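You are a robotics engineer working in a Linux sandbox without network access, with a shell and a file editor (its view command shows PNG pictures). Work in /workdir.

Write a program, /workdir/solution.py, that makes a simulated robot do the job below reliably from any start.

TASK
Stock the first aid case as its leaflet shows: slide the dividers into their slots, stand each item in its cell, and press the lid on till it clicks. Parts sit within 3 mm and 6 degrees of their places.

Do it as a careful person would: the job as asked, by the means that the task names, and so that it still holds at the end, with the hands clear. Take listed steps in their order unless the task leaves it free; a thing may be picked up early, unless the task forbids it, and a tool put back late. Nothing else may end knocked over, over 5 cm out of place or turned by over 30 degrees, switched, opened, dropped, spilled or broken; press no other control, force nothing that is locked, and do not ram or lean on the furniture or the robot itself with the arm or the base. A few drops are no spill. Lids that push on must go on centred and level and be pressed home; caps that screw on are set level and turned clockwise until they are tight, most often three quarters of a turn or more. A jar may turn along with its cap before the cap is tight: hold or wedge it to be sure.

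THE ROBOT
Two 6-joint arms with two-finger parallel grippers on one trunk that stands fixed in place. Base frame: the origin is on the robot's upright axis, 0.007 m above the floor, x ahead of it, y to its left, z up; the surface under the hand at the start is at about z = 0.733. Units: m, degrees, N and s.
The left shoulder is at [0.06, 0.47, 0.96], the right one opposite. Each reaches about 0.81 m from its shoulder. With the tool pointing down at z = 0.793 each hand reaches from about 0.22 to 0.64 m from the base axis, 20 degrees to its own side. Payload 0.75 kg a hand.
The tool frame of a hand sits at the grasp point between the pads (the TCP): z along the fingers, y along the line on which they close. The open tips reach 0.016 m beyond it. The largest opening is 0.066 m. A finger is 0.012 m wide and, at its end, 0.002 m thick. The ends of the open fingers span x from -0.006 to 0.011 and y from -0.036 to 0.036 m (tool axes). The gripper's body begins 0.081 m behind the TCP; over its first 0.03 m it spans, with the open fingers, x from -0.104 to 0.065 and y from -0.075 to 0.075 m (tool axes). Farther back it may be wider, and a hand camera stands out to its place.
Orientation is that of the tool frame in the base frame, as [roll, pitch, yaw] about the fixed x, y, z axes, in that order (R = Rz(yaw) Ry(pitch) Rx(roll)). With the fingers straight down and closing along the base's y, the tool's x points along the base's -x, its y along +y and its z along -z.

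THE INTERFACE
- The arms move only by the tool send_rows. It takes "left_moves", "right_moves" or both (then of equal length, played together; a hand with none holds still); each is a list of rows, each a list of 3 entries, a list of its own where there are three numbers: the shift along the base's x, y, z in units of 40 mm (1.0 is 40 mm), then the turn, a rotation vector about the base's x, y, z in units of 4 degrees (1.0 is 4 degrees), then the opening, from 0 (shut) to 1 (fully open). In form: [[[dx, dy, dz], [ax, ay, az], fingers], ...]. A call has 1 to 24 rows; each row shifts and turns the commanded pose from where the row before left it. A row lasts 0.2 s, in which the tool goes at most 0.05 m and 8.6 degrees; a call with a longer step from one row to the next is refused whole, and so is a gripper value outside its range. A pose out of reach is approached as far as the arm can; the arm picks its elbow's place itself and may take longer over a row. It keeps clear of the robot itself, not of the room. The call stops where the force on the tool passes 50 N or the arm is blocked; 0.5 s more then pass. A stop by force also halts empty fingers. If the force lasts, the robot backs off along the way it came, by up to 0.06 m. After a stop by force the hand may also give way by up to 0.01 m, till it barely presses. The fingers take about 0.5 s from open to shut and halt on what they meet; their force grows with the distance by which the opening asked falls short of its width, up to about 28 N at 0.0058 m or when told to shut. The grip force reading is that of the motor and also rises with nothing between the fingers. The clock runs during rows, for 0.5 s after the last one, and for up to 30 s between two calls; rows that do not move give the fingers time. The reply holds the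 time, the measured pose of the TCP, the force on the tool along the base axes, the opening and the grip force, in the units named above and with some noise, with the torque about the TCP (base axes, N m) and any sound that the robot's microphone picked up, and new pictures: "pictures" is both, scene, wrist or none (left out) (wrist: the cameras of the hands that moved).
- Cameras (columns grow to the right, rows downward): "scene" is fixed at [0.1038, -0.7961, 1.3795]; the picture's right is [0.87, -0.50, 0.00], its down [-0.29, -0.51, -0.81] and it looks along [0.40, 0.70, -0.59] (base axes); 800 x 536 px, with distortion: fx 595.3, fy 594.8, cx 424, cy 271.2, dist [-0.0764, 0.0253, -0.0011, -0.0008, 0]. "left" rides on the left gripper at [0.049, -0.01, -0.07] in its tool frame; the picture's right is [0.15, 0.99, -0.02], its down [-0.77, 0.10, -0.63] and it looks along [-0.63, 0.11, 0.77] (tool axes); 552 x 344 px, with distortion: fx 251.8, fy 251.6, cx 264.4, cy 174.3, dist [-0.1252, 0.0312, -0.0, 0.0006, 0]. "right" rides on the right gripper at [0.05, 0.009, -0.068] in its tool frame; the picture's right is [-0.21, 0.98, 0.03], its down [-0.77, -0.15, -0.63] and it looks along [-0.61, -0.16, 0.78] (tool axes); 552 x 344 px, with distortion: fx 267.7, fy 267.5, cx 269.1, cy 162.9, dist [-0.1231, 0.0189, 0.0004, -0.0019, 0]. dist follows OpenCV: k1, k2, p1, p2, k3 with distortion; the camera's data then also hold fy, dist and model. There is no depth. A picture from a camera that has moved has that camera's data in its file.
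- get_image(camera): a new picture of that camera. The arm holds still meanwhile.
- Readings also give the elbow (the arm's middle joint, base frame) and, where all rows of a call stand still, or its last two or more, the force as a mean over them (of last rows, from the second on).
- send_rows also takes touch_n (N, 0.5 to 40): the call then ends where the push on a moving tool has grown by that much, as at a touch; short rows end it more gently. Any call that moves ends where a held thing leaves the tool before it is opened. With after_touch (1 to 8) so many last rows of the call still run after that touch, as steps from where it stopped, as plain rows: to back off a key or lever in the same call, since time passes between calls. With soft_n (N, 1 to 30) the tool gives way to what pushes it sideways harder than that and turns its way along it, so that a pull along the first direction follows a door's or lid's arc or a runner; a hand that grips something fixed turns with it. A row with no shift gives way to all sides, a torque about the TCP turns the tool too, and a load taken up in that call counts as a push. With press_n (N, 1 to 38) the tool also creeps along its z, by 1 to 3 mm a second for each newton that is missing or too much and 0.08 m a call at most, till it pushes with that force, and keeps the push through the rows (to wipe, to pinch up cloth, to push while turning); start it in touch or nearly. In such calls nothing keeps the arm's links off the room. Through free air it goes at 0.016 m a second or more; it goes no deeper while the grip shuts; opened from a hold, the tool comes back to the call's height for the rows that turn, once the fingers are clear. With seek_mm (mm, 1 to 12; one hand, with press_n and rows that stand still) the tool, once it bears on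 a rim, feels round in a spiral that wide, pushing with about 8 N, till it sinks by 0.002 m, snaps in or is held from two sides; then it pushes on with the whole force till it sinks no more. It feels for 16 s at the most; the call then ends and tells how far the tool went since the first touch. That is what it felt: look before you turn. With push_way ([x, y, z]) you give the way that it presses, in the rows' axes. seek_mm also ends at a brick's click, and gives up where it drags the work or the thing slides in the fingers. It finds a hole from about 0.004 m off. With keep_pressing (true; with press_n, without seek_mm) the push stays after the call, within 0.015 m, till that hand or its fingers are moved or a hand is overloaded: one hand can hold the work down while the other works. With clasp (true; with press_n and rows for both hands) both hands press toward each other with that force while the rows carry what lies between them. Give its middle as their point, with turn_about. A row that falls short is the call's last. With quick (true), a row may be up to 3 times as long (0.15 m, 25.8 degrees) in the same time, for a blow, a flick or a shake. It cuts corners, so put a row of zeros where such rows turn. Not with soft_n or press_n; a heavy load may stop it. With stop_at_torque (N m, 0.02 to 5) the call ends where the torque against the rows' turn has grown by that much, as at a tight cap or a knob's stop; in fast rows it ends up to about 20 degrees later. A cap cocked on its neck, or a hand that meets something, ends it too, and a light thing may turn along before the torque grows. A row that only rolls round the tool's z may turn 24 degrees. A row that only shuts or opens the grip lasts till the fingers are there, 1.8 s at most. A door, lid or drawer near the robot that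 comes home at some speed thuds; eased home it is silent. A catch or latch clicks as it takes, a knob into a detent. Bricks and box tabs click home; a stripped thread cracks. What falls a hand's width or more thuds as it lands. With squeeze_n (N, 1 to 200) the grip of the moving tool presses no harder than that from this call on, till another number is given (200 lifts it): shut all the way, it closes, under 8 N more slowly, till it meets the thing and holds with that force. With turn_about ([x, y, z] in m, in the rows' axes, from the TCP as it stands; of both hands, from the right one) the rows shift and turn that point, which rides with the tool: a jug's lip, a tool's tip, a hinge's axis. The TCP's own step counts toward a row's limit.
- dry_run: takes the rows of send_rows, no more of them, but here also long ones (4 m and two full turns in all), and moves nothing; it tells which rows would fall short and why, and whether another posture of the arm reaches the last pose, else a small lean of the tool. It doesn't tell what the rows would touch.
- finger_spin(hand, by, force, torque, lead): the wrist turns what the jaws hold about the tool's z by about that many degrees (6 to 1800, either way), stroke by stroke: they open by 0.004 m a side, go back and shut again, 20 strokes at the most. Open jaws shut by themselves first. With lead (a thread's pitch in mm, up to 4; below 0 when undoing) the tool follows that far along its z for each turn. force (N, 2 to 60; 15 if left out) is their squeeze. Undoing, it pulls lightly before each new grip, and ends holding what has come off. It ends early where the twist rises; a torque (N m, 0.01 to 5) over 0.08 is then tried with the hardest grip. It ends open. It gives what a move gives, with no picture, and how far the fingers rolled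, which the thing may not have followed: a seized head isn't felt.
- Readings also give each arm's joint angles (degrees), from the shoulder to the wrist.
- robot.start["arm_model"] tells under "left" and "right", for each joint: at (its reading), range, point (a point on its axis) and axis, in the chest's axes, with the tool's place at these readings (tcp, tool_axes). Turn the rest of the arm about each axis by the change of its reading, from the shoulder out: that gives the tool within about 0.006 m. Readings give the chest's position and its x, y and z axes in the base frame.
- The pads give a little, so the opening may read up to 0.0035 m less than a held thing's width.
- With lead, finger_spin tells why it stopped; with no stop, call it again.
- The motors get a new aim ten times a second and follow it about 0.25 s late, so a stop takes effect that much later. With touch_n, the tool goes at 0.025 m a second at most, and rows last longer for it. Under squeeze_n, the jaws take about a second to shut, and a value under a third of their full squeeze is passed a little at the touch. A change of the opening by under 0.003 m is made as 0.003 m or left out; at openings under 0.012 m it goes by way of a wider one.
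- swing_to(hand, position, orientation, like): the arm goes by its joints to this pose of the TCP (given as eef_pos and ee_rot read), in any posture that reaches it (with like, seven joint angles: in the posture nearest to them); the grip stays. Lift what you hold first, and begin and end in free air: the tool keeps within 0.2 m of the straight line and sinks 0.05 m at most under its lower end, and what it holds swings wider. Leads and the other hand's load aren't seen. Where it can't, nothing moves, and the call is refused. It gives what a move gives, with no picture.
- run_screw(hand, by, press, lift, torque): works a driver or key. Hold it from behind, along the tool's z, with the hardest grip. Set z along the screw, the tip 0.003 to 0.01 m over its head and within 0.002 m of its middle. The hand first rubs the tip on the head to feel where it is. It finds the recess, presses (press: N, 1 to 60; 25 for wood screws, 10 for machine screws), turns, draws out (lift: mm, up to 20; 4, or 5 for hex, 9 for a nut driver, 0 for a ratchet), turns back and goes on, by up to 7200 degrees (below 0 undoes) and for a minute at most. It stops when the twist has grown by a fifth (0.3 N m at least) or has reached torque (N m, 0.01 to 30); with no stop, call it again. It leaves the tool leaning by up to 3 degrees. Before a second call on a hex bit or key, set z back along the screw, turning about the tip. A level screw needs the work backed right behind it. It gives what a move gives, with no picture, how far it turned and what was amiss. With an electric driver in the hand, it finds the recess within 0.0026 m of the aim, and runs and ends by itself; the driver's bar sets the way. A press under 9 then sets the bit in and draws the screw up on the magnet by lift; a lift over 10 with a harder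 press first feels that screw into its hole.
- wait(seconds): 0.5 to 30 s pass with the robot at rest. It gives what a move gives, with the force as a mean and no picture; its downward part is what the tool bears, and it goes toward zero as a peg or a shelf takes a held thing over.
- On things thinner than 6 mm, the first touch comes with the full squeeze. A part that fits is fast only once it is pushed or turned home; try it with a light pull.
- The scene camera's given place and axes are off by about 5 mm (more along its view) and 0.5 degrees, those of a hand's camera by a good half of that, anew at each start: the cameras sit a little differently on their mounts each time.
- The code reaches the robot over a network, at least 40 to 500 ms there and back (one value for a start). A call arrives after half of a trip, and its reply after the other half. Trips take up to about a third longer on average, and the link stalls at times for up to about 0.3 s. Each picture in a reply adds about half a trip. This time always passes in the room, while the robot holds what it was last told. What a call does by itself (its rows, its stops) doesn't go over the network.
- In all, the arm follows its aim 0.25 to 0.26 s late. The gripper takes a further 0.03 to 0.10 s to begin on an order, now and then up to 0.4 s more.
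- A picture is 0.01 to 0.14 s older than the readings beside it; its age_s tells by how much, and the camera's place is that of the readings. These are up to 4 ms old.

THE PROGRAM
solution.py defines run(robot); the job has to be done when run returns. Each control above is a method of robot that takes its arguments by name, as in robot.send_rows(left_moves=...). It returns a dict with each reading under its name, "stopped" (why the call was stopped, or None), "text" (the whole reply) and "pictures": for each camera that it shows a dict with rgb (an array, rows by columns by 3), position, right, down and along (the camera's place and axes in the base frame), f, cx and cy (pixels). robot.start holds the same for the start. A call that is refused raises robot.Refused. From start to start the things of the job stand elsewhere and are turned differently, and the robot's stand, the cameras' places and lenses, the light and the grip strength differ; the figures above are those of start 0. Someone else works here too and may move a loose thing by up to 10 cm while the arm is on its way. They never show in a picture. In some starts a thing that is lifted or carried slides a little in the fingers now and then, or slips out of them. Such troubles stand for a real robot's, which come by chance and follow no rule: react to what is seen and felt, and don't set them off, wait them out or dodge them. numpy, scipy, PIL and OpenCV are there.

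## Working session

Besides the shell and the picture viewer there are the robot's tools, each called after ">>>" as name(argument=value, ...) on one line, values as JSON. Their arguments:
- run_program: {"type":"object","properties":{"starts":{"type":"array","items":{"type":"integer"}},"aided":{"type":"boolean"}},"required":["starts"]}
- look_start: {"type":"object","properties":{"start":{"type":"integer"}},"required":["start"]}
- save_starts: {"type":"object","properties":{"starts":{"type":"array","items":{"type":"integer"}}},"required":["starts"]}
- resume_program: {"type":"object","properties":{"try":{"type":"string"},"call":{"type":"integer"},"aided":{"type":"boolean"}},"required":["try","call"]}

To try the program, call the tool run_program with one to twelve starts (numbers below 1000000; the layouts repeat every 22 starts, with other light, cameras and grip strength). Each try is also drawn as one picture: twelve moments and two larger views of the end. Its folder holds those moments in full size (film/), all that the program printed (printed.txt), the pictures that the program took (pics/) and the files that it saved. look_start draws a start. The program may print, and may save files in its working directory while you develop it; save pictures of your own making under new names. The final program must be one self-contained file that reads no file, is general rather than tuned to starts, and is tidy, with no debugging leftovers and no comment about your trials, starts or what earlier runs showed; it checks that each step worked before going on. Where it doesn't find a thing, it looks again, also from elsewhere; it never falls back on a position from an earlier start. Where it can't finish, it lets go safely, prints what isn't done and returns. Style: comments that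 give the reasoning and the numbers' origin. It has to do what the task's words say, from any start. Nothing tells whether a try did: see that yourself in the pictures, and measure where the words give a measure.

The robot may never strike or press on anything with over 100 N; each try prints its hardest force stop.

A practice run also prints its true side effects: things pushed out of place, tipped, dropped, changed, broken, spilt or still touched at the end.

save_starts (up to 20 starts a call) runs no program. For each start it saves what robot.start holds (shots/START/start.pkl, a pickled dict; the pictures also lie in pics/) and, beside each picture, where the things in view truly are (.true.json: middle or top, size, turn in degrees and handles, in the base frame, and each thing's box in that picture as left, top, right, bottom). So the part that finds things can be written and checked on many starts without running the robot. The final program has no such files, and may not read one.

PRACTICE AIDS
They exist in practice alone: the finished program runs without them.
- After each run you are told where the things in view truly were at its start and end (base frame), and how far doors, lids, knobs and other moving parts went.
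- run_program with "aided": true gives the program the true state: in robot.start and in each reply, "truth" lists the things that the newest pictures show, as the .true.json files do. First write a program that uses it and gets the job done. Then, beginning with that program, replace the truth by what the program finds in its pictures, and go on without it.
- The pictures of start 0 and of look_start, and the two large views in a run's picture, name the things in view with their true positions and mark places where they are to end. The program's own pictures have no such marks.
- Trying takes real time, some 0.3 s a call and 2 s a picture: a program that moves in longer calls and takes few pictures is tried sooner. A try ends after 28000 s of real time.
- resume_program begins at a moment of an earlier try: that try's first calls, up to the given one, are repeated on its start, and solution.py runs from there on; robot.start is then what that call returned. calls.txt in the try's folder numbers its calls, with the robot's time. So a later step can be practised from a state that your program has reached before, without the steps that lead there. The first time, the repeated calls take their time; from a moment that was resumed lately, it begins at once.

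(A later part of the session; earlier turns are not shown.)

```bash
cd /workdir && sed -n 1740,2153p solution.py
```

```text
        self.tracker.doubt(0.01, 5 * DEG, self.case.frame)
        arm.move(raised(arm.tool, 0.045), pace=0.015)

    def direct_move(self, seat):
        """The move that brings the handiest part of its kind to the seat; None if there is no such part."""
        def plan(thing):
            goals = self.case.frame @ seat.frame @ seat.turns
            nearest = min(goals, key=lambda goal: np.linalg.norm(goal - thing.frame))
            planner, goal = (plan_shift, nearest) if is_near(thing, nearest) else (plan_move, goals[0])
            return planner(self.arms, thing, goal, self.terrain(thing))

        return min((plan(thing) for thing in self.loose if thing.kind is seat.kind),
                   key=lambda move: move.cost, default=None)

    def next_seat(self):
        """The first empty one; but an item that is hemmed in on the table waits till others have made room."""
        def blocked(seat):
            move = self.direct_move(seat)
            return move and np.isinf(move.cost) and self.is_outside(move.thing)

        seats = list(itertools.takewhile(lambda seat: seat.kind in ITEMS, self.empty_seats))
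        if not seats or len(self.free_arms) < 2:
            return self.empty_seats[0]
        return next(itertools.filterfalse(blocked, seats), min(seats, key=lambda seat: self.tries[seat]))

    def choose(self, seat):
        """The next move toward the seat, by way of a stop on the table if the part needs a new grip."""
        goal, move = self.case.frame @ seat.frame, self.direct_move(seat)
        if move is None:
            raise Stuck(f'the {seat.name} is not to be found')
        if move.cost > 13:      # more than two easy moves would cost
            others = self.hiders(move.thing)
            places = itertools.islice(free_places(self.tracker.table, self.trays, others, self.borders), 8)
            stops = [upright(*place, yaw * DEG) @ rest
                     for place in places for yaw in range(0, 360, 45) for rest in move.thing.rests]
            room = Terrain(0, others).room(np.reshape(stops, (-1, 4, 4)), skin_of(move.thing.solids, 10 * MM))
            move = plan_move(self.arms, move.thing, goal, self.terrain(move.thing), np.array(stops)[room > 8 * MM])
        if np.isinf(move.cost):
            self.loose.remove(move.thing)
            raise Mishap(f'no grip takes the {seat.name} to its place')
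        return move

    def sight_loose(self, thing, view, near=False):
        """The part as this view has it. A dent has no sure size, so it tells less than the table or the case.

        A jolted divider leans in its holder by 12 degrees. From `near` it shows edge on, which hides its tilt.
        """
        tilting = 0.3 if near else 1
        freedom = NUDGED * [1, 1, not thing.dented, tilting, tilting, 1]
        leans = (0, -12, 12) if thing.kind is DIVIDER and not near else (0,)
        guesses = [thing.at(thing.frame @ pose(turn=(0, lean * DEG, 0))) for lean in leans]
        fit = max((best_fit(guess, [view], self.hiders(), freedom) for guess in guesses), key=lambda fit: fit.merit)
        if not fit.confirmed:
            raise Mishap(f'the {thing.name} is not where it was')
        if not thing.dented or self.is_outside(thing):
            return fit.thing
        in_case = inverse(self.case.frame) @ thing.frame
        self.sight_case(view)
        return thing.at(self.case.frame @ in_case)

    def take(self, move, lift=0.04):
        """Picks the part up, after a look at it past the fingers and another from just above it."""
        arm, thing = move.arm, move.thing
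        grip, tool = inverse(thing.frame) @ move.origin @ move.grip, move.origin @ move.grip
        rise = carry(thing.frame, thing.corners)[:, 2].max() - carry(tool, TIP)[2] + 8 * MM
        arm.opening = OPEN
        aside = np.sign(arm.mount[1, 3]) * (OPEN - move.opening) / 2
        terrain, skin = self.terrain(), arm.skin(OPEN)
        peeks = [raised(tool @ pose((30 * MM, aside, -back * MM)), up * MM)
                 for up in range(0, 100, 10) for back in (60, 90)]
        peek = next((peek for peek in peeks if terrain.clearance(peek, skin)[0] > 0.01), peeks[-1])
        self.travel(arm, peek, pictures='wrist', squeeze_n=CASE.squeeze)
        self.loose.remove(thing)
        thing = self.sight_loose(thing, arm.view())
        tool, arm.opening = thing.frame @ grip, move.opening
        arm.move(raised(tool, max(rise + 16 * MM, arm.tool[2, 3] - tool[2, 3])), pace=0.02)
        arm.move(raised(tool, rise), pace=0.012, pictures='wrist')
        tool = self.sight_loose(thing, arm.view(), near=True).frame @ grip
        arm.settle(raised(tool, rise), 2 * MM, 4 * MM)
        if not arm.feel(tool):
            raise Mishap(f'the fingers met something at the {thing.name}')
        arm.settle(tool, 2 * MM)
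        # A divider that is pushed, snatched or lifted briskly jolts its tray, and the others fall.
        delicate = thing.kind is DIVIDER
        if delicate:
            arm.centre(tool, 0.45 * MM)
        self.gripped.add(thing.kind)
        for squeeze in [5, 20] * delicate + [thing.squeeze]:    # a jump from light to full may be left out
            arm.grip(squeeze)
        if not 0.4 * move.width < arm.gap < move.width + 6 * MM:
            raise Mishap(f'the fingers missed the {thing.name}')
        self.taken_from, arm.clamp = (tool @ inverse(move.grip), tool), arm.gap
        shift = (inverse(arm.tool) @ tool)[:3, 3] * [1, 0, 1] + BULGE * thing.soft      # the fingers centre it
        arm.held = thing.kind.squeezed.at(pose(shift) @ inverse(move.grip))
        arm.bear(thing.weight)
        if delicate:
            arm.move(raised(arm.tool, 0.014), pace=0.004, stride=2 * MM)
        arm.move(raised(tool, lift), pace=0.3 * lift, free=thing.kind is not LID)
        if thing.kind is LID:
            arm.draw_in()

    def sight_held(self, view):
        """Measures how the part sits in the fingers, where it may have slid down or swung.

        One view leaves some doubt, so a greater change is believed only if it fits clearly better.
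        """
        arm, axes, hiders = view.arm, view.tool[:3, :3], self.hiders()
        if arm.held.soft:       # its dent varies more than its place does
            return
        guess = arm.held.at(view.tool @ arm.held.frame)
        freedom = linalg.block_diag(axes, axes)
        freedom[:3, 3:] = np.cross(axes.T, guess.place - carry(view.tool, TIP)).T
        fits = [(Fit(guess, [view], hiders, freedom * UNMOVED, (4, 3, 2)), 0.1 * (guess.kind in ITEMS)),
                (best_fit(guess, [view], hiders, freedom * SLID), 0)]
        if guess.kind is LID and arm.gap < arm.clamp:       # gripped askew, its handle may have rolled
            bar = pose((0, 0, 80 * MM))
            for roll in np.arange(-12, 13, 2) * DEG:
                frame = guess.frame @ bar @ pose(turn=(roll, 0, 0)) @ inverse(bar)
                fit = best_fit(guess.at(frame), [view], hiders, freedom * SLID)
                fits.append((fit, fit.support - fits[1][0].support - 0.06))
        if max(fit.support for fit, _ in fits[1:]) < 0.6:
            frames = [raised(guess.frame, -drop * MM) for drop in (8, 16, 24, 32)]
            frames += [view.tool @ pose(TIP + (0, 0, z * MM), (0, turn * DEG, 0)) @ pose(-TIP) @ arm.held.frame
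                       for turn in range(-30, 31, 10) for z in (0, 8)]
            fits += [(best_fit(guess.at(frame), [view], hiders, 1.5 * freedom * SLID), -0.1) for frame in frames]
        fit = likeliest(fits)
        if fit.confirmed:
            arm.held = arm.held.at(inverse(view.tool) @ fit.thing.frame)

    def vantage(self, arm, tool):
        """A pose near this one, turned alike, from which much of the case shows past the hand and its load."""
        steps = np.linspace(-1, 1, 7) * (0.09 + arm.held.size[1] * 0.6)
        shifts = np.array(list(itertools.product(steps, steps, (0.012, 0.05))))
        tools = np.array([pose(shift) @ tool for shift in shifts])
        usable = (arm.chain.slack(tools) > 0) & (self.terrain().clearance(tools, arm.skin(arm.gap)) > 0.01)
        costs = np.sum((shifts / 0.15) ** 2, 1) + strain(arm, 2 * arm.held.weight, tools)
        view, best = copy.copy(arm.last_view), (np.inf, raised(tool, 0.012))
        view.gap = arm.gap
        for cost, tool in sorted(zip(costs[usable], tools[usable]), key=lambda entry: entry[0]):
            if cost + 0.2 < best[0]:
                view.refresh(tool)
                outline = Outline(view, self.case, [*self.hiders(self.case), arm.held.sign.at(tool @ arm.held.frame)])
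                best = min(best, (cost + 150 / (outline.count + 1), tool), key=lambda entry: entry[0])
        return best[1]

    def hover(self, arm, seat, target):
        """Brings the held part to the target over its seat, and returns the case's pose as seen from there."""
        for number in range(4):
            self.travel(arm, self.vantage(arm, self.case.frame @ target @ inverse(arm.held.frame)), pictures='wrist')
            self.sight_held(arm.view())
            case = self.sight_case(arm.last_view)
            if case is None and number % 2 == 0:        # the other hand has a free view
                self.find_case()
                self.bring_case()
                continue
            case = self.case.frame if case is None else case
            if not self.has_room(arm, raised(case @ seat @ inverse(arm.held.frame), 8 * MM)):
                break
            self.travel(arm, case @ target @ inverse(arm.held.frame), pace=0.02, pictures='wrist')
            if (case := self.sight_both(arm.view(), case)) is not None:
                return case
        raise Mishap(f'the {arm.held.name} cannot be put in as it is held')

    def sight_both(self, view, case):
        """Refines the case's pose by what little shows of it; None if it or the held part has shifted."""
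        arm, before = view.arm, view.arm.held
        self.sight_held(view)
        part = arm.held.sign.at(view.tool @ arm.held.frame)
        fit = best_fit(CASE.at(case), [view], [*self.tracker.contents(case), part], 0.3 * JOLTED)
        if np.linalg.norm(arm.held.middle - before.middle) > 4 * MM or fit.support < 0.35 and fit.count > 60:
            arm.held = before
            return None
        return fit.thing.frame if fit.support > 0.5 and fit.count > 40 else case

    def slide_in(self, arm, seat):
        """A divider has 0.6 mm of play lengthwise and no lead-in, which is less than the arm errs.

        So it goes in by one corner, is drawn against that end of the slot, and is then set level.
        """
        def tilted(end, angle, inward, upward):
            corner = np.array([0, end * DIVIDER.size[1] / 2, 0])
            shift = np.array([0, end * (0.65 - inward), RIM - FLOOR + upward]) * MM
            return seat @ pose(corner + shift, (-end * angle * DEG, 0, 0)) @ pose(-corner)

        def ease(end):
            """The corner on the camera's side goes first, unless the other is easier to reach."""
            slack = arm.chain.slack(self.case.frame @ tilted(end, 8, 0, 0) @ inverse(arm.held.frame))
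            return min(slack, 0), end * arm.held.frame[0, 1]

        def sunk():
            return RIM * MM - carry(inverse(case) @ arm.tool @ arm.held.frame, DIVIDER.corners)[:, 2].min()

        for inward in (2.7, 4, 1.5, 2.7, 5):
            end = max((1, -1), key=ease)
            case = self.hover(arm, seat, tilted(end, 8, inward, 9))
            tools = [case @ tilted(end, *step) @ inverse(arm.held.frame) for step in (
                (8, inward, 4), (8, inward, -9), (7, inward - 4, -12), (0, inward - 4.5, -16), (0, 0, -31))]
            arm.move(tools[0], pace=0.01)
            arm.settle(tools[0], 1.5 * MM, 4 * MM)
            arm.move(tools[1], pace=0.006, free=False)
            if sunk() > 3 * MM:
                arm.move(*tools[2:4], pace=0.004, free=False)
                if sunk() > 9 * MM:
                    arm.move(tools[4], pace=0.008, free=False)
                    return
            arm.move(raised(arm.tool, sunk() + 15 * MM), pace=0.008, free=False)
        raise Mishap('the divider does not go into its slot')

    @staticmethod
    def lower(arm, frame):
        """Whether the held item gets right to the floor; a bottle that falls by only 2 mm rocks out of place."""
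        down = raised(frame @ inverse(arm.held.frame), -2 * MM)
        arm.move(raised(down, 9 * MM), down, pace=0.006, free=False)
        arm.settle(down, 0.9 * MM, 3 * MM, free=False)
        return arm.miss(down)[1] < 9 * MM

    def stand_in(self, arm, seat):
        """Lowers the item in stages from above its neighbours, with a last look when it is in its cell.

        A thin box swings in the fingers at a touch, so in an end cell it keeps off the divider's tab.
        """
        outward = 3 * np.sign(seat[0, 3]) * (abs(seat[0, 3]) > (UNITS / 2 - 0.75) * PITCH * MM)
        for _ in range(3):
            case = self.hover(arm, seat, raised(seat, 80 * MM))
            high, over, past, inside = (case @ pose(np.multiply(step, MM)) @ seat @ inverse(arm.held.frame)
                                        for step in ((outward, 0, 76), (outward, 0, 54), (0, 0, 35), (0, 0, 15)))
            arm.move(high, pace=0.012)
            if arm.feel(over):
                arm.settle(over, 1.4 * MM, 4 * MM)
                if arm.feel(past) and arm.feel(inside, pictures='wrist'):
                    if (case := self.sight_both(arm.view(), case)) is not None and self.lower(arm, case @ seat):
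                        return
            arm.move(raised(past, 55 * MM), pace=0.012, free=False)
        raise Mishap(f'the {arm.held.name} does not go into its cell')

    def shift(self, move):
        """Betters an item's place without lifting it out of its cell, so that it can neither catch nor fall."""
        self.take(move, lift=9 * MM)
        self.lower(move.arm, self.taken_from[0] @ inverse(move.origin) @ move.goal)

    def put_on(self, arm, seat):
        """The lid fits as closely, so it is hooked over one corner, drawn against it and set level.

        That corner goes down by half of the 9 mm from the rim to the flange, lest it catch outside the flange.
        It is the one nearest the shoulder, which then only has to sink; so far out it may be too weak to lift.
        """
        def tilted(share, outward, upward):
            corner, shift = np.array([0.128 * x, 0.067 * y, 0]), np.array([outward * x, outward * y, upward]) * MM
            return seat @ pose(corner + shift, share * DEG * np.array([-3 * y, 1.6 * x, 0])) @ pose(-corner)

        x, y, _ = np.sign(carry(inverse(self.case.frame @ seat), arm.chain.shoulder))
        arm.heard = ''
        for outward, height in ((2.2, 4), (3.5, 4), (1.2, 2), (2.2, 5.5)):
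            case = self.hover(arm, seat, tilted(1, 0, 60))
            high, round_items, over, hooked, *rest = (case @ tilted(*step) @ inverse(arm.held.frame) for step in (
                (1, 0, 55), (1, 0, 32), (1, outward, 14), (1, outward, height),
                (1, -2, height - 1), (0, -1.5, -1), (0, 0, -4)))
            arm.move(high, pace=0.012)
            if arm.feel(round_items) and arm.feel(over):
                arm.settle(over, 1.5 * MM, 2 * MM)
                arm.feel(hooked, pace=0.005)
                arm.settle(hooked, 1.5 * MM, 2.5 * MM, free=False)
                for tool in rest:
                    arm.feel(tool, pace=0.005)
                if np.all(arm.miss(rest[-1]) < (6 * MM, 11 * MM)):      # its edge is past the rim
                    arm.press((12, 22, 29, 34, 38, 41, 44), until=lambda: arm.clicked)
            if arm.clicked:
                return
            arm.move(high, pace=0.008, free=False)
            self.check_items()
        raise Mishap('the lid does not click home')

    def set_down(self, arm, frame):
        """Puts the held part down at this pose on the table."""
        tool = frame @ inverse(arm.held.frame)
        self.travel(arm, raised(tool, 0.04))
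        for height in (0.015, -0.001):
            arm.feel(raised(tool, height), pace=0.006)
        self.loose.append(self.let_go(arm).at(frame))

    @staticmethod
    def let_go(arm):
        part = arm.held
        arm.release()
        arm.move(raised(arm.tool, 0.04), pace=0.01)
        return part

    def sight_seated(self, part, views):
        """The part as these views have it; they and the part are in the case's frame."""
        others = [CASE.at(np.eye(4)), *(other for other in self.seated.values() if other is not part)]
        if part.dented:
            return blended_fit(part, DENTS, views, others, IN_SEAT)
        close = Fit(part, views, others, IN_SEAT, (2, 2))       # print can't lead this astray
        fits = [(close, 0), (best_fit(part, views, others, IN_SEAT), 0)]
        if part.kind is DIVIDER:        # it may have caught on its way down and slid in the fingers
            fits += [(best_fit(part.at(raised(part.frame, up * MM)), views, others, TUMBLED), -0.2) for up in (10, 20)]
        return likeliest(fits)

    def inspect(self, arm, seats, distance, leeway=0.0):
        """Checks in two or three views that the parts sit well. The others are loose again, or missing.

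        The views err by up to a millimetre, and the lid's snap can shift an item by as much. So at first much
        less is allowed than the task does; but a slot holds its divider, and a dented roll is hard to better.
        """
        def passes(seat):
            allowed = (1.5 + 0.25 * self.tries[seat] + 0.5 * (seat.kind is DIVIDER) + 0.3 * seat.soft) * MM + leeway
            return len(views) > 1 and sits(fits[seat], seat, min(allowed, TOLERANCE) - 0.3 * MM * (3 - len(views)))

        views, fits = [], {}
        place = carry(self.case.frame, np.mean([seat.middle for seat in seats], 0))
        for view in self.looks(arm, place, distance, ((25, 30, -30), (15, -45, 15), (35, 0, 30))):
            if (case := self.sight_case(view)) is None:
                self.find_case()
                continue
            view.refresh(inverse(case) @ view.tool)
            views.append(view)
            for seat in seats:
                fits[seat] = self.sight_seated(self.seated[seat], views)
            seats = list(itertools.filterfalse(passes, seats))
            if not seats:
                return
        for seat in filter(fits.get, seats):
            del self.seated[seat]
            if (fit := fits[seat]).confirmed:
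                self.loose.append(fit.thing.at(self.case.frame @ fit.thing.frame))
                if sits(fit, seat, TOLERANCE) and np.isinf(self.direct_move(seat).cost):    # it will do, and must
                    self.loose.pop()
                    self.seated[seat] = fit.thing

    def check_items(self):
        """Makes sure that none has been pushed aside since it was put in."""
        items = [seat for seat in self.seats if seat.kind in ITEMS]
        self.inspect(self.free_arms[0], items, 0.28, leeway=0.3 * MM)
        if not all(seat in self.seated for seat in items):
            raise Mishap(f'the {self.empty_seats[0].name} has shifted in its cell')

    def stock(self, seat):
        """Moves one part to the seat or toward it."""
        self.free_hands()
        self.search(self.at_work[0].tool[:3, 3])
        self.unseen = []
        self.bring_case()
        if seat.kind is LID:
            self.check_items()
        move = self.choose(seat)
        target = inverse(self.case.frame) @ move.goal
        move.arm.tried += [move.origin @ move.grip, move.goal @ move.grip]
        if is_near(move.thing.at(move.origin), move.goal):
            self.shift(move)
        else:
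            self.take(move)
            if not move.last:
                self.set_down(move.arm, move.goal)
                return
            {DIVIDER: self.slide_in, LID: self.put_on}.get(seat.kind, self.stand_in)(move.arm, target)
        self.seated[seat] = self.let_go(move.arm).at(target)
        move.arm.tried = []
        if seat.kind is not LID:
            self.inspect(move.arm, [seat], 0.2)

    def put_back(self, arm):
        """Where it was taken. If it has swung too far for that, the hand goes back as it came."""
        frame, tool = self.taken_from
        if not self.has_room(arm, raised(frame, 8 * MM) @ inverse(arm.held.frame)):
            feet = [carry(stand, arm.held.corners)[:, 2].min() for stand in (frame, tool @ arm.held.frame)]
            frame = raised(tool, max(0, feet[0] - feet[1])) @ arm.held.frame
        self.set_down(arm, frame)

    def free_hands(self):
        """Puts back what a hand holds, and lifts the fingers clear."""
        for arm in self.arms:
            if arm.held:
                self.put_back(arm)
            elif arm.tool[2, 3] < self.tracker.table + 0.11:
                self.let_go(arm)

    def work(self):
        if not any(attempt(self.survey) for _ in range(3)):
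            raise Stuck('the things on the table cannot be made out')
        while self.empty_seats:
            seat = self.next_seat()
            self.tries[seat] += 1
            if self.tries[seat] > 10:
                raise Stuck(f'the {seat.name} would not go into its place')
            if self.tries[seat] == 1:
                self.left.tried, self.right.tried = [], []
            if self.tries[seat] % 3 == 0:       # another place for the case may help
                self.stations.clear()
            attempt(self.stock, seat)


def attempt(step, *arguments):
    """Whether the step gets through without a mishap."""
    try:
        step(*arguments)
    except Mishap as mishap:
        print(f'Trying again, as {mishap}.')
        return False
    return True


def run(robot):
    job = Job(robot)
    try:
        job.work()
        print('The case is stocked and its lid has clicked home.')
    except Stuck as trouble:
        left = ', '.join(seat.name for seat in job.empty_seats) or 'everything'
        print(f'Not done, as {trouble}. Still to be put in place: {left}.')
        with contextlib.suppress(Stuck):
            job.free_hands()
    for arm in list(job.at_work):
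        with contextlib.suppress(Stuck):
            job.park(arm)
```

```bash
cd /workdir && rm -rf src_v6 && cp -r src src_v6 && cmp solution.py final_v4.py && cat endcheck.py && head -30 e059.txt && df -h /workdir | tail -1
```

```text
"""endcheck.py FILE: lines 'start: case x y z yaw; dividers x y ...; items x y z (eye, burn, strips, gauze, bandage, gloves, iodine)' in mm"""
import sys,numpy as np
D=np.array([(x,35.1) for x in (-50,0,50,100)]+[(x,-35.1) for x in (-75,-25,0,75)])@[1,1j]
I=np.array([(-100,-35.1),(-50,-35.1),(-12.5,-35.1),(37.5,-35.1),(100,-35.1),(-87.5,35.1),(-25,35.1)])@[1,1j]; Z=np.array([21.8,15.8,20.8,16.8,14.8,18.8,22.8]); N='eye burn strip gauze band glove iod'.split()
for l in open(sys.argv[1]):
    s,r=l.split(':'); c,d,i=[np.array(p.split(),float) for p in r.split(';')]
    d=d.reshape(-1,2)@[1,1j]; i=i.reshape(-1,3); o=c[0]+1j*c[1]; t=np.exp(1j*np.radians(c[3]))
    k=np.abs(((d-o)/t)[:,None]-D).argmin(1); P=np.r_[d,o,o,o]; Q=np.r_[D[k],0,0,0]
    t=((P-P.mean())*np.conj(Q-Q.mean())).sum(); t/=abs(t); o=P.mean()-t*Q.mean()
    e=(i[:,:2]@[1,1j]-o)/t-I; z=i[:,2]-c[2]-Z; n=np.hypot(abs(e),z)
    print(s,'slots',len(set(k)),'div %.1f'%abs((d-o)/t-D[k]).max(),'worst %.1f'%n.max(),' '.join('%s(%.1f,%.1f,%.1f)'%(N[j],e[j].real,e[j].imag,z[j]) for j in range(7) if n[j]>1.6))
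210: 430 52 767 2; 379 86 479 89 406 16 506 20 429 88 529 91 356 15 431 17; 330 13 789 381 16 783 417 16 788 468 17 784 530 20 782 340 85 786 405 86 790
211: 380 105 758 8; 374 139 424 148 474 155 360 67 325 133 310 60 385 71 460 82; 287 56 779 337 62 773 373 69 778 422 75 774 484 86 773 287 127 776 350 136 780
212: 412 17 761 -11; 370 61 418 51 332 -3 381 -12 406 -17 479 -31 468 42 517 32; 307 2 782 356 -8 776 393 -16 781 442 -25 777 505 -36 775 334 70 779 393 55 783
213: 390 43 765 18; 332 60 377 1 472 33 401 10 379 76 329 -14 473 108 427 92; 305 -23 787 353 -7 781 388 5 786 437 21 782 496 39 778 295 49 784 356 69 788
214: 352 63 752 -66; 364 122 311 72 425 -14 351 -20 385 77 405 31 321 49 290 117; 281 140 773 300 95 767 315 61 772 336 15 768 360 -42 766 350 157 770 375 99 774
215: 394 24 753 69; 362 37 428 12 454 82 398 130 380 83 401 -59 419 -12 344 -10; 391 -82 775 411 -35 769 423 1 774 441 46 770 463 105 768 330 -44 772 352 13 776
216: 370 41 767 -70; 386 100 438 -41 328 52 312 99 421 6 338 29 364 -42 403 53; 303 122 789 321 74 783 333 40 788 350 -7 784 372 -65 782 373 135 786 395 76 790
217: 440 -9 752 -43; 427 51 464 18 416 -34 361 17 538 -50 398 -17 501 -16; 341 34 774 380 -1 768 407 -27 773 445 -59 769 488 -102 767 399 76 771 445 35 775
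218: 398 58 761 60; 391 -24 416 19 466 106 429 41 342 33 368 76 418 163 393 119; 379 -47 783 404 -2 777 422 30 782 448 74 778 478 128 776 325 0 780 355 53 784
219: 384 86 764 8; 330 114 479 134 429 127 388 52 379 120 314 41 364 49 463 61; 290 38 786 339 44 780 375 49 785 424 55 781 488 65 779 292 109 783 355 117 787
/dev/vda        252G   22G   60G  27% /
```

>>> run_program(starts=[220,221,222,223,224,225,226,227,228,229])

```text
start 220: the program ran to its end; ended at 1121 s after 475 calls; force stops 0; side effects: none; picture: runs/066_start220/film.png
truly, at the start (base frame, m): first aid case middle [0.492, 0.014, 0.751], turned -85.0 degrees; case divider middle [0.328, -0.207, 0.759], turned -82.0 degrees; case divider middle [0.338, -0.269, 0.759], turned 93.0 degrees; case divider middle [0.34, -0.345, 0.759], turned 95.0 degrees; case divider middle [0.345, -0.409, 0.759], turned -87.0 degrees; case divider middle [0.397, -0.212, 0.759], turned 95.0 degrees; case divider middle [0.409, -0.285, 0.759], turned 99.0 degrees; case divider middle [0.382, -0.326, 0.759], turned 91.0 degrees; case divider middle [0.413, -0.404, 0.759], turned 95.0 degrees; eye wash bottle middle [0.325, 0.208, 0.77], turned -135.0 degrees; burn gel jar middle [0.336, 0.39, 0.764], turned 94.0 degrees; bandage strip box middle [0.482, 0.225, 0.769], turned -83.0 degrees; gauze pad box middle [0.456, 0.418, 0.765], turned -165.0 degrees; elastic bandage middle [0.407, 0.246, 0.764]; exam glove box middle [0.476, 0.319, 0.767], turned 62.0 degrees; iodine bottle middle [0.388, 0.347, 0.771], turned -101.0 degrees
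truly, at the end (base frame, m): first aid case middle [0.414, -0.001, 0.751], turned -35.0 degrees; case divider middle [0.393, 0.056, 0.761], turned -35.0 degrees; case divider middle [0.476, 0.0, 0.761], turned 145.0 degrees; case divider middle [0.333, 0.013, 0.761], turned 145.0 degrees; case divider middle [0.394, -0.03, 0.761], turned -35.0 degrees; case divider middle [0.434, 0.027, 0.761], turned 145.0 degrees; case divider middle [0.456, -0.073, 0.761], turned 145.0 degrees; case divider middle [0.517, -0.029, 0.761], turned 145.0 degrees; case divider middle [0.374, -0.016, 0.761], turned 145.0 degrees; eye wash bottle middle [0.312, 0.026, 0.773], turned -143.0 degrees; burn gel jar middle [0.353, -0.003, 0.767], turned 72.0 degrees; bandage strip box middle [0.383, -0.023, 0.772], turned -35.0 degrees; gauze pad box middle [0.426, -0.051, 0.768], turned -34.0 degrees; elastic bandage middle [0.475, -0.086, 0.766]; exam glove box middle [0.362, 0.077, 0.77], turned -35.0 degrees; iodine bottle middle [0.414, 0.041, 0.774], turned -64.0 degrees
Trying again, as the divider is not where it was.
The case is stocked and its lid has clicked home.

start 221: the program ran to its end; ended at 1264 s after 503 calls; force stops 0; side effects: none; picture: runs/066_start221/film.png
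truly, at the start (base frame, m): first aid case middle [0.57, 0.122, 0.762], turned -92.0 degrees; case divider middle [0.451, -0.14, 0.77], turned 96.0 degrees; case divider middle [0.449, -0.166, 0.77], turned 86.0 degrees; case divider middle [0.461, -0.231, 0.77], turned 91.0 degrees; case divider middle [0.454, -0.275, 0.77], turned 107.0 degrees; case divider middle [0.497, -0.115, 0.77], turned 76.0 degrees; case divider middle [0.525, -0.19, 0.77], turned 96.0 degrees; case divider middle [0.517, -0.25, 0.77], turned 99.0 degrees; case divider middle [0.509, -0.313, 0.77], turned 77.0 degrees; eye wash bottle middle [0.414, 0.307, 0.782], turned 93.0 degrees; burn gel jar middle [0.464, 0.512, 0.776], turned 8.0 degrees; bandage strip box middle [0.59, 0.335, 0.781], turned 110.0 degrees; gauze pad box middle [0.579, 0.403, 0.777], turned -169.0 degrees; elastic bandage middle [0.48, 0.444, 0.775]; exam glove box middle [0.551, 0.527, 0.779], turned 168.0 degrees; iodine bottle middle [0.483, 0.375, 0.783], turned 132.0 degrees
truly, at the end (base frame, m): first aid case middle [0.461, 0.041, 0.762], turned 4.0 degrees; case divider middle [0.463, 0.007, 0.772], turned -176.0 degrees; case divider middle [0.538, 0.011, 0.772], turned -177.0 degrees; case divider middle [0.408, 0.072, 0.772], turned -176.0 degrees; case divider middle [0.438, 0.005, 0.772], turned -176.0 degrees; case divider middle [0.459, 0.076, 0.772], turned -176.0 degrees; case divider middle [0.559, 0.083, 0.772], turned -176.0 degrees; case divider middle [0.388, 0.0, 0.772], turned -176.0 degrees; case divider middle [0.508, 0.079, 0.772], turned -176.0 degrees; eye wash bottle middle [0.363, -0.001, 0.784], turned 96.0 degrees; burn gel jar middle [0.413, 0.002, 0.778], turned -33.0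 degrees; bandage strip box middle [0.452, 0.004, 0.783], turned -176.0 degrees; gauze pad box middle [0.5, 0.01, 0.779], turned -175.0 degrees; elastic bandage middle [0.562, 0.014, 0.777]; exam glove box middle [0.371, 0.069, 0.781], turned -176.0 degrees; iodine bottle middle [0.434, 0.075, 0.785], turned 134.0 degrees
The case is stocked and its lid has clicked home.

start 222: the program ran to its end; ended at 1129 s after 489 calls; force stops 0; side effects: none; picture: runs/066_start222/film.png
truly, at the start (base frame, m): first aid case middle [0.566, 0.146, 0.768], turned -77.0 degrees; case divider middle [0.454, -0.133, 0.776], turned 89.0 degrees; case divider middle [0.454, -0.171, 0.776], turned 95.0 degrees; case divider middle [0.488, -0.215, 0.776], turned 114.0 degrees; case divider middle [0.516, -0.286, 0.776], turned 108.0 degrees; case divider middle [0.518, -0.094, 0.776], turned -72.0 degrees; case divider middle [0.531, -0.153, 0.776], turned 90.0 degrees; case divider middle [0.553, -0.203, 0.776], turned 112.0 degrees; case divider middle [0.574, -0.303, 0.776], turned 122.0 degrees; eye wash bottle middle [0.41, 0.567, 0.787], turned 116.0 degrees; burn gel jar middle [0.33, 0.521, 0.781], turned 116.0 degrees; bandage strip box middle [0.518, 0.387, 0.786], turned -88.0 degrees; gauze pad box middle [0.475, 0.563, 0.782], turned -104.0 degrees; elastic bandage middle [0.41, 0.472, 0.78]; exam glove box middle [0.509, 0.474, 0.784], turned -51.0 degrees; iodine bottle middle [0.347, 0.458, 0.788], turned 177.0 degrees
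truly, at the end (base frame, m): first aid case middle [0.415, 0.071, 0.768], turned -74.0 degrees; case divider middle [0.435, 0.129, 0.778], turned 106.0 degrees; case divider middle [0.476, -0.016, 0.778], turned 106.0 degrees; case divider middle [0.374, 0.086, 0.778], turned 105.0 degrees; case divider middle [0.381, 0.062, 0.778], turned 106.0 degrees; case divider middle [0.462, 0.033, 0.778], turned -74.0 degrees; case divider middle [0.448, 0.081, 0.778], turned 106.0 degrees; case divider middle [0.361, 0.134, 0.778], turned 106.0 degrees; case divider middle [0.401, -0.011, 0.778], turned 106.0 degrees; eye wash bottle middle [0.354, 0.158, 0.79], turned 71.0 degrees; burn gel jar middle [0.367, 0.109, 0.784], turned 58.0 degrees; bandage strip box middle [0.377, 0.074, 0.789], turned -74.0 degrees; gauze pad box middle [0.39, 0.025, 0.785], turned 106.0 degrees; elastic bandage middle [0.409, -0.034, 0.783]; exam glove box middle [0.426, 0.165, 0.787], turned -75.0 degrees; iodine bottle middle [0.442, 0.104, 0.791], turned -178.0 degrees
The case is stocked and its lid has clicked home.

start 223: the program ran to its end; ended at 1313 s after 488 calls; force stops 0; side effects: none; picture: runs/066_start223/film.png
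truly, at the start (base frame, m): first aid case middle [0.529, -0.023, 0.752], turned -96.0 degrees; case divider middle [0.317, -0.186, 0.76], turned -114.0 degrees; case divider middle [0.324, -0.261, 0.76], turned 84.0 degrees; case divider middle [0.288, -0.316, 0.76], turned 72.0 degrees; case divider middle [0.288, -0.412, 0.76], turned 90.0 degrees; case divider middle [0.385, -0.241, 0.76], turned 64.0 degrees; case divider middle [0.362, -0.296, 0.76], turned 86.0 degrees; case divider middle [0.356, -0.323, 0.76], turned 82.0 degrees; case divider middle [0.349, -0.429, 0.76], turned 84.0 degrees; eye wash bottle middle [0.484, 0.331, 0.772], turned 137.0 degrees; burn gel jar middle [0.498, 0.217, 0.766], turned 123.0 degrees; bandage strip box middle [0.452, 0.187, 0.771], turned -98.0 degrees; gauze pad box middle [0.586, 0.348, 0.767], turned -8.0 degrees; elastic bandage middle [0.419, 0.376, 0.765]; exam glove box middle [0.58, 0.273, 0.769], turned -51.0 degrees; iodine bottle middle [0.52, 0.397, 0.773], turned 93.0 degrees
truly, at the end (base frame, m): first aid case middle [0.368, 0.022, 0.752], turned 83.0 degrees; case divider middle [0.345, 0.125, 0.762], turned 83.0 degrees; case divider middle [0.334, 0.026, 0.762], turned -97.0 degrees; case divider middle [0.412, 0.092, 0.762], turned 83.0 degrees; case divider middle [0.394, -0.057, 0.762], turned -97.0 degrees; case divider middle [0.339, 0.076, 0.762], turned -97.0 degrees; case divider middle [0.399, -0.007, 0.762], turned -97.0 degrees; case divider middle [0.402, 0.018, 0.762], turned -97.0 degrees; case divider middle [0.327, -0.023, 0.762], turned -97.0 degrees; eye wash bottle middle [0.389, -0.084, 0.774], turned 130.0 degrees; burn gel jar middle [0.396, -0.032, 0.768], turned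 175.0 degrees; bandage strip box middle [0.401, 0.006, 0.773], turned -98.0 degrees; gauze pad box middle [0.407, 0.054, 0.769], turned -97.0 degrees; elastic bandage middle [0.416, 0.116, 0.767]; exam glove box middle [0.322, -0.061, 0.771], turned -97.0 degrees; iodine bottle middle [0.331, 0.001, 0.775], turned 25.0 degrees
Trying again, as the divider is not where it was.
The case is stocked and its lid has clicked home.

start 224: the program ran to its end; ended at 1143 s after 491 calls; force stops 0; side effects: none; picture: runs/066_start224/film.png
truly, at the start (base frame, m): first aid case middle [0.492, 0.048, 0.764], turned -75.0 degrees; case divider middle [0.397, -0.181, 0.772], turned 87.0 degrees; case divider middle [0.369, -0.236, 0.772], turned -96.0 degrees; case divider middle [0.37, -0.272, 0.772], turned 71.0 degrees; case divider middle [0.363, -0.333, 0.772], turned 96.0 degrees; case divider middle [0.457, -0.173, 0.772], turned 80.0 degrees; case divider middle [0.452, -0.217, 0.772], turned 74.0 degrees; case divider middle [0.426, -0.272, 0.772], turned 68.0 degrees; case divider middle [0.417, -0.386, 0.772], turned 76.0 degrees; eye wash bottle middle [0.466, 0.287, 0.784], turned 102.0 degrees; burn gel jar middle [0.35, 0.239, 0.778], turned 106.0 degrees; bandage strip box middle [0.543, 0.254, 0.783], turned 86.0 degrees; gauze pad box middle [0.54, 0.354, 0.779], turned -75.0 degrees; elastic bandage middle [0.438, 0.432, 0.777]; exam glove box middle [0.52, 0.436, 0.781], turned 155.0 degrees; iodine bottle middle [0.469, 0.366, 0.785], turned 89.0 degrees
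truly, at the end (base frame, m): first aid case middle [0.432, 0.012, 0.764], turned -37.0 degrees; case divider middle [0.414, 0.071, 0.774], turned 142.0 degrees; case divider middle [0.471, -0.061, 0.774], turned -37.0 degrees; case divider middle [0.411, -0.016, 0.774], turned 143.0 degrees; case divider middle [0.392, 0.0, 0.774], turned 142.0 degrees; case divider middle [0.454, 0.04, 0.774], turned 143.0 degrees; case divider middle [0.494, 0.01, 0.774], turned 143.0 degrees; case divider middle [0.533, -0.02, 0.774], turned 143.0 degrees; case divider middle [0.352, 0.03, 0.774], turned 142.0 degrees; eye wash bottle middle [0.331, 0.045, 0.786], turned 63.0 degrees; burn gel jar middle [0.371, 0.014, 0.78], turned 69.0 degrees; bandage strip box middle [0.401, -0.008, 0.785], turned 142.0 degrees; gauze pad box middle [0.441, -0.039, 0.781], turned -37.0 degrees; elastic bandage middle [0.491, -0.078, 0.779]; exam glove box middle [0.384, 0.093, 0.783], turned 142.0 degrees; iodine bottle middle [0.435, 0.055, 0.787], turned 51.0 degrees
The case is stocked and its lid has clicked home.

start 225: the program ran to its end; ended at 1201 s after 500 calls; force stops 0; side effects: none; picture: runs/066_start225/film.png
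truly, at the start (base frame, m): first aid case middle [0.589, -0.019, 0.76], turned -103.0 degrees; case divider middle [0.376, -0.16, 0.768], turned 73.0 degrees; case divider middle [0.361, -0.253, 0.768], turned 67.0 degrees; case divider middle [0.327, -0.321, 0.768], turned 62.0 degrees; case divider middle [0.311, -0.34, 0.768], turned 66.0 degrees; case divider middle [0.454, -0.193, 0.768], turned 63.0 degrees; case divider middle [0.408, -0.237, 0.768], turned 87.0 degrees; case divider middle [0.417, -0.303, 0.768], turned 78.0 degrees; case divider middle [0.375, -0.369, 0.768], turned 80.0 degrees; eye wash bottle middle [0.527, 0.411, 0.78], turned 34.0 degrees; burn gel jar middle [0.516, 0.359, 0.774], turned -78.0 degrees; bandage strip box middle [0.57, 0.213, 0.779], turned 81.0 degrees; gauze pad box middle [0.662, 0.381, 0.775], turned 77.0 degrees; elastic bandage middle [0.488, 0.25, 0.773]; exam glove box middle [0.663, 0.299, 0.777], turned -18.0 degrees; iodine bottle middle [0.594, 0.437, 0.781], turned -174.0 degrees
truly, at the end (base frame, m): first aid case middle [0.427, 0.051, 0.76], turned -98.0 degrees; case divider middle [0.469, 0.095, 0.77], turned 81.0 degrees; case divider middle [0.446, -0.053, 0.77], turned 82.0 degrees; case divider middle [0.461, 0.046, 0.77], turned 82.0 degrees; case divider middle [0.403, 0.131, 0.77], turned 82.0 degrees; case divider middle [0.453, -0.003, 0.77], turned 82.0 degrees; case divider middle [0.396, 0.081, 0.77], turned 82.0 degrees; eye wash bottle middle [0.406, 0.155, 0.782], turned -127.0 degrees; burn gel jar middle [0.399, 0.105, 0.776], turned -151.0 degrees; bandage strip box middle [0.393, 0.069, 0.781], turned 81.0 degrees; gauze pad box middle [0.387, 0.019, 0.777], turned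 81.0 degrees; elastic bandage middle [0.376, -0.044, 0.775]; exam glove box middle [0.474, 0.134, 0.779], turned -98.0 degrees; iodine bottle middle [0.465, 0.07, 0.783], turned 100.0 degrees; cotton ball jar middle [0.458, 0.02, 0.776], turned 113.0 degrees; cold spray can middle [0.45, -0.029, 0.784], turned 67.0 degrees
The case is stocked and its lid has clicked home.

start 226: the program ran to its end; ended at 1224 s after 519 calls; force stops 0; side effects: none; picture: runs/066_start226/film.png
truly, at the start (base frame, m): first aid case middle [0.481, 0.113, 0.76], turned -85.0 degrees; case divider middle [0.287, -0.081, 0.768], turned 71.0 degrees; case divider middle [0.282, -0.163, 0.768], turned 89.0 degrees; case divider middle [0.281, -0.243, 0.768], turned 98.0 degrees; case divider middle [0.28, -0.291, 0.768], turned 89.0 degrees; case divider middle [0.343, -0.122, 0.768], turned 88.0 degrees; case divider middle [0.327, -0.149, 0.768], turned 83.0 degrees; case divider middle [0.354, -0.242, 0.768], turned 91.0 degrees; case divider middle [0.345, -0.279, 0.768], turned 98.0 degrees; eye wash bottle middle [0.311, 0.333, 0.78], turned 130.0 degrees; burn gel jar middle [0.402, 0.531, 0.774], turned 97.0 degrees; bandage strip box middle [0.416, 0.316, 0.779], turned 78.0 degrees; gauze pad box middle [0.478, 0.524, 0.775], turned -95.0 degrees; elastic bandage middle [0.328, 0.416, 0.774]; exam glove box middle [0.478, 0.402, 0.777], turned -177.0 degrees; iodine bottle middle [0.337, 0.528, 0.781], turned -128.0 degrees
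truly, at the end (base frame, m): first aid case middle [0.367, 0.032, 0.76], turned -1.0 degrees; case divider middle [0.317, 0.067, 0.77], turned -1.0 degrees; case divider middle [0.342, -0.003, 0.77], turned 179.0 degrees; case divider middle [0.368, 0.067, 0.77], turned 0.0 degrees; case divider middle [0.418, 0.067, 0.77], turned 0.0 degrees; case divider middle [0.367, -0.003, 0.77], turned 179.0 degrees; case divider middle [0.442, -0.004, 0.77], turned 179.0 degrees; case divider middle [0.467, 0.066, 0.77], turned 180.0 degrees; case divider middle [0.292, -0.003, 0.77], turned 179.0 degrees; eye wash bottle middle [0.267, -0.002, 0.782], turned 129.0 degrees; burn gel jar middle [0.317, -0.003, 0.776], turned 51.0 degrees; bandage strip box middle [0.354, -0.003, 0.781], turned 179.0 degrees; gauze pad box middle [0.404, -0.004, 0.777], turned 179.0 degrees; elastic bandage middle [0.466, -0.005, 0.775]; exam glove box middle [0.28, 0.068, 0.779], turned 179.0 degrees; iodine bottle middle [0.342, 0.067, 0.783], turned -158.0 degrees
Trying again, as the gauze pad box cannot be put in as it is held.
Trying again, as the bandage strip box has shifted in its cell.
The case is stocked and its lid has clicked home.

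start 227: the program ran to its end; ended at 1110 s after 476 calls; force stops 0; side effects: none; picture: runs/066_start227/film.png
truly, at the start (base frame, m): first aid case middle [0.487, 0.11, 0.757], turned -78.0 degrees; case divider middle [0.34, -0.137, 0.765], turned 98.0 degrees; case divider middle [0.349, -0.2, 0.765], turned 98.0 degrees; case divider middle [0.366, -0.248, 0.765], turned 110.0 degrees; case divider middle [0.363, -0.35, 0.765], turned 80.0 degrees; case divider middle [0.412, -0.116, 0.765], turned 92.0 degrees; case divider middle [0.419, -0.173, 0.765], turned -90.0 degrees; case divider middle [0.422, -0.263, 0.765], turned 96.0 degrees; case divider middle [0.442, -0.302, 0.765], turned -87.0 degrees; eye wash bottle middle [0.294, 0.307, 0.777], turned 8.0 degrees; burn gel jar middle [0.276, 0.503, 0.771], turned 50.0 degrees; bandage strip box middle [0.48, 0.311, 0.776], turned 105.0 degrees; gauze pad box middle [0.461, 0.381, 0.772], turned -157.0 degrees; elastic bandage middle [0.303, 0.398, 0.77]; exam glove box middle [0.45, 0.499, 0.774], turned 61.0 degrees; iodine bottle middle [0.357, 0.515, 0.778], turned -106.0 degrees
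truly, at the end (base frame, m): first aid case middle [0.385, 0.034, 0.757], turned 5.0 degrees; case divider middle [0.332, 0.066, 0.767], turned -175.0 degrees; case divider middle [0.482, 0.077, 0.767], turned -175.0 degrees; case divider middle [0.388, -0.001, 0.767], turned -175.0 degrees; case divider middle [0.462, 0.005, 0.767], turned -175.0 degrees; case divider middle [0.382, 0.069, 0.767], turned -175.0 degrees; case divider middle [0.432, 0.073, 0.767], turned 5.0 degrees; case divider middle [0.313, -0.006, 0.767], turned -175.0 degrees; case divider middle [0.363, -0.003, 0.767], turned 5.0 degrees; eye wash bottle middle [0.288, -0.01, 0.779], turned 16.0 degrees; burn gel jar middle [0.338, -0.005, 0.773], turned -139.0 degrees; bandage strip box middle [0.374, -0.002, 0.778], turned -175.0 degrees; gauze pad box middle [0.425, 0.003, 0.774], turned 5.0 degrees; elastic bandage middle [0.487, 0.009, 0.772]; exam glove box middle [0.293, 0.062, 0.776], turned 5.0 degrees; iodine bottle middle [0.357, 0.067, 0.78], turned -129.0 degrees
The case is stocked and its lid has clicked home.

start 228: the program ran to its end; ended at 1327 s after 532 calls; force stops 0; side effects: none; picture: runs/066_start228/film.png
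truly, at the start (base frame, m): first aid case middle [0.535, -0.004, 0.76], turned -99.0 degrees; case divider middle [0.342, -0.148, 0.767], turned 73.0 degrees; case divider middle [0.31, -0.232, 0.767], turned 87.0 degrees; case divider middle [0.297, -0.268, 0.767], turned 71.0 degrees; case divider middle [0.279, -0.34, 0.767], turned 73.0 degrees; case divider middle [0.401, -0.178, 0.767], turned 73.0 degrees; case divider middle [0.377, -0.211, 0.767], turned 91.0 degrees; case divider middle [0.376, -0.291, 0.767], turned 78.0 degrees; case divider middle [0.345, -0.37, 0.767], turned 71.0 degrees; eye wash bottle middle [0.495, 0.322, 0.779], turned -68.0 degrees; burn gel jar middle [0.572, 0.334, 0.773], turned -15.0 degrees; bandage strip box middle [0.522, 0.228, 0.778], turned 82.0 degrees; gauze pad box middle [0.638, 0.297, 0.774], turned 174.0 degrees; elastic bandage middle [0.505, 0.412, 0.773]; exam glove box middle [0.649, 0.386, 0.776], turned 89.0 degrees; iodine bottle middle [0.556, 0.275, 0.78], turned -50.0 degrees
truly, at the end (base frame, m): first aid case middle [0.409, 0.048, 0.76], turned -93.0 degrees; case divider middle [0.447, 0.097, 0.769], turned 87.0 degrees; case divider middle [0.37, -0.024, 0.769], turned 87.0 degrees; case divider middle [0.374, 0.051, 0.769], turned 87.0 degrees; case divider middle [0.378, 0.125, 0.769], turned -93.0 degrees; case divider middle [0.439, -0.053, 0.769], turned 87.0 degrees; case divider middle [0.375, 0.076, 0.769], turned 87.0 degrees; case divider middle [0.441, -0.003, 0.769], turned 87.0 degrees; case divider middle [0.444, 0.047, 0.769], turned -93.0 degrees; eye wash bottle middle [0.38, 0.151, 0.781], turned -118.0 degrees; burn gel jar middle [0.377, 0.1, 0.775], turned -64.0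 degrees; bandage strip box middle [0.375, 0.064, 0.78], turned 87.0 degrees; gauze pad box middle [0.373, 0.014, 0.776], turned 87.0 degrees; elastic bandage middle [0.369, -0.05, 0.774]; exam glove box middle [0.45, 0.135, 0.778], turned 87.0 degrees; iodine bottle middle [0.446, 0.071, 0.782], turned -159.0 degrees
The case is stocked and its lid has clicked home.

start 229: the program ran to its end; ended at 1164 s after 492 calls; force stops 0; side effects: none; picture: runs/066_start229/film.png
truly, at the start (base frame, m): first aid case middle [0.557, -0.07, 0.765], turned -104.0 degrees; case divider middle [0.405, -0.236, 0.772], turned 75.0 degrees; case divider middle [0.348, -0.321, 0.772], turned 70.0 degrees; case divider middle [0.341, -0.349, 0.772], turned 68.0 degrees; case divider middle [0.303, -0.414, 0.772], turned 61.0 degrees; case divider middle [0.456, -0.293, 0.772], turned 72.0 degrees; case divider middle [0.402, -0.336, 0.772], turned 44.0 degrees; case divider middle [0.404, -0.379, 0.772], turned 59.0 degrees; case divider middle [0.38, -0.429, 0.772], turned 43.0 degrees; eye wash bottle middle [0.458, 0.302, 0.784], turned 55.0 degrees; burn gel jar middle [0.445, 0.247, 0.778], turned -148.0 degrees; bandage strip box middle [0.505, 0.123, 0.783], turned 70.0 degrees; gauze pad box middle [0.606, 0.223, 0.779], turned 157.0 degrees; elastic bandage middle [0.405, 0.17, 0.777]; exam glove box middle [0.599, 0.307, 0.781], turned 82.0 degrees; iodine bottle middle [0.485, 0.172, 0.785], turned -43.0 degrees
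truly, at the end (base frame, m): first aid case middle [0.418, 0.011, 0.765], turned -14.0 degrees; case divider middle [0.426, 0.045, 0.775], turned 166.0 degrees; case divider middle [0.409, -0.023, 0.775], turned 166.0 degrees; case divider middle [0.482, -0.041, 0.775], turned 166.0 degrees; case divider middle [0.385, -0.016, 0.774], turned 166.0 degrees; case divider middle [0.378, 0.058, 0.775], turned 166.0 degrees; case divider middle [0.524, 0.02, 0.775], turned 166.0 degrees; case divider middle [0.336, -0.004, 0.775], turned 165.0 degrees; case divider middle [0.475, 0.033, 0.774], turned 166.0 degrees; eye wash bottle middle [0.313, 0.001, 0.787], turned 113.0 degrees; burn gel jar middle [0.361, -0.012, 0.78], turned -162.0 degrees; bandage strip box middle [0.396, -0.02, 0.785], turned 165.0 degrees; gauze pad box middle [0.444, -0.033, 0.781], turned 166.0 degrees; elastic bandage middle [0.506, -0.047, 0.78]; exam glove box middle [0.341, 0.066, 0.783], turned 166.0 degrees; iodine bottle middle [0.403, 0.052, 0.787], turned 3.0 degrees
The case is stocked and its lid has clicked home.
```

```bash
cd /workdir && cmp solution.py final_v4.py && echo same && cat > e066.txt <<'EOF'
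220: 414 -1 751 -35; 393 56 476 0 333 13 394 -30 434 27 456 -73 517 -29 374 -16; 312 26 773 353 -3 767 383 -23 772 426 -51 768 475 -86 766 362 77 770 414 41 774
221: 461 41 762 4; 463 7 538 11 408 72 438 5 459 76 559 83 388 0 508 79; 363 -1 784 413 2 778 452 4 783 500 10 779 562 14 777 371 69 781 434 75 785
222: 415 71 768 -74; 435 129 476 -16 374 86 381 62 462 33 448 81 361 134 401 -11; 354 158 790 367 109 784 377 74 789 390 25 785 409 -34 783 426 165 787 442 104 791
223: 368 22 752 83; 345 125 334 26 412 92 394 -57 339 76 399 -7 402 18 327 -23; 389 -84 774 396 -32 768 401 6 773 407 54 769 416 116 767 322 -61 771 331 1 775
224: 432 12 764 -37; 414 71 471 -61 411 -16 392 0 454 40 494 10 533 -20 352 30; 331 45 786 371 14 780 401 -8 785 441 -39 781 491 -78 779 384 93 783 435 55 787
225: 427 51 760 -98; 469 95 446 -53 461 46 403 131 453 -3 396 81; 406 155 782 399 105 776 393 69 781 387 19 777 376 -44 775 474 134 779 465 70 783
226: 367 32 760 -1; 317 67 342 -3 368 67 418 67 367 -3 442 -4 467 66 292 -3; 267 -2 782 317 -3 776 354 -3 781 404 -4 777 466 -5 775 280 68 779 342 67 783
227: 385 34 757 5; 332 66 482 77 388 -1 462 5 382 69 432 73 313 -6 363 -3; 288 -10 779 338 -5 773 374 -2 778 425 3 774 487 9 772 293 62 776 357 67 780
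228: 409 48 760 -93; 447 97 370 -24 374 51 378 125 439 -53 375 76 441 -3 444 47; 380 151 781 377 100 775 375 64 780 373 14 776 369 -50 774 450 135 778 446 71 782
229: 418 11 765 -14; 426 45 409 -23 482 -41 385 -16 378 58 524 20 336 -4 475 33; 313 1 787 361 -12 780 396 -20 785 444 -33 781 506 -47 780 341 66 783 403 52 787
EOF
python3 endcheck.py e066.txt; python3 - <<'EOF'
import numpy as np
o=427+51j; t=np.exp(1j*np.radians(-98.2))
print('225 cotton', (458+20j-o)/t-(25+35.1j), 'spray', (450-29j-o)/t-(75+35.1j))
EOF
ls runs/066_start220 runs/066_start220/film | head -40; cat mont.py
```

```text
same
220 slots 8 div 0.9 worst 1.9 band(-1.8,-0.3,0.2)
221 slots 8 div 1.1 worst 1.7 strip(1.2,-1.2,0.2) gauze(-0.5,1.5,0.2)
222 slots 8 div 0.7 worst 1.3 
223 slots 8 div 1.0 worst 3.0 eye(-2.6,1.3,0.2)
224 slots 8 div 0.8 worst 1.8 band(1.3,-1.3,0.2)
225 slots 6 div 0.9 worst 1.9 band(1.8,-0.4,0.2) glove(-1.6,-1.0,0.2)
226 slots 8 div 0.7 worst 1.5 
227 slots 8 div 0.7 worst 2.2 band(-0.2,2.2,0.2) glove(-2.0,-0.4,0.2)
228 slots 8 div 0.6 worst 1.7 gauze(-1.0,1.0,-0.8) glove(-0.9,1.2,-0.8)
229 slots 8 div 0.6 worst 1.9 burn(0.7,-1.6,-0.8) gauze(-1.2,-1.2,-0.8)
225 cotton (1.2615662132705978+0.004560103012309469j) spray (0.901632997396348-0.924831992679934j)
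runs/066_start220:
calls.txt
film
film.png
pics
printed.txt
solution.py

runs/066_start220/film:
00_0s.png
01_39s.png
02_91s.png
03_122s.png
04_210s.png
05_263s.png
06_367s.png
07_457s.png
08_630s.png
09_777s.png
10_1011s.png
11_1121s.png
import cv2,numpy as np,sys,os
def mont(files,out,cols=3,scale=1.0,label=True):
    ims=[]
    for f in files:
        im=cv2.imread(f) if isinstance(f,str) else f
        im=cv2.resize(im,None,fx=scale,fy=scale,interpolation=cv2.INTER_CUBIC if scale>1 else cv2.INTER_AREA)
        if ims and im.shape!=ims[0].shape: im=cv2.resize(im,ims[0].shape[1::-1])
        if label and isinstance(f,str): cv2.putText(im,os.path.basename(f)[:-4],(4,14),0,.5,(0,255,255),1)
        ims.append(im)
    while len(ims)%cols: ims.append(np.zeros_like(ims[0]))
    cv2.imwrite(out,np.vstack([np.hstack(ims[k:k+cols]) for k in range(0,len(ims),cols)]))
if __name__=='__main__':
    mont(sys.argv[4:],sys.argv[1],int(sys.argv[2]),float(sys.argv[3]))
```

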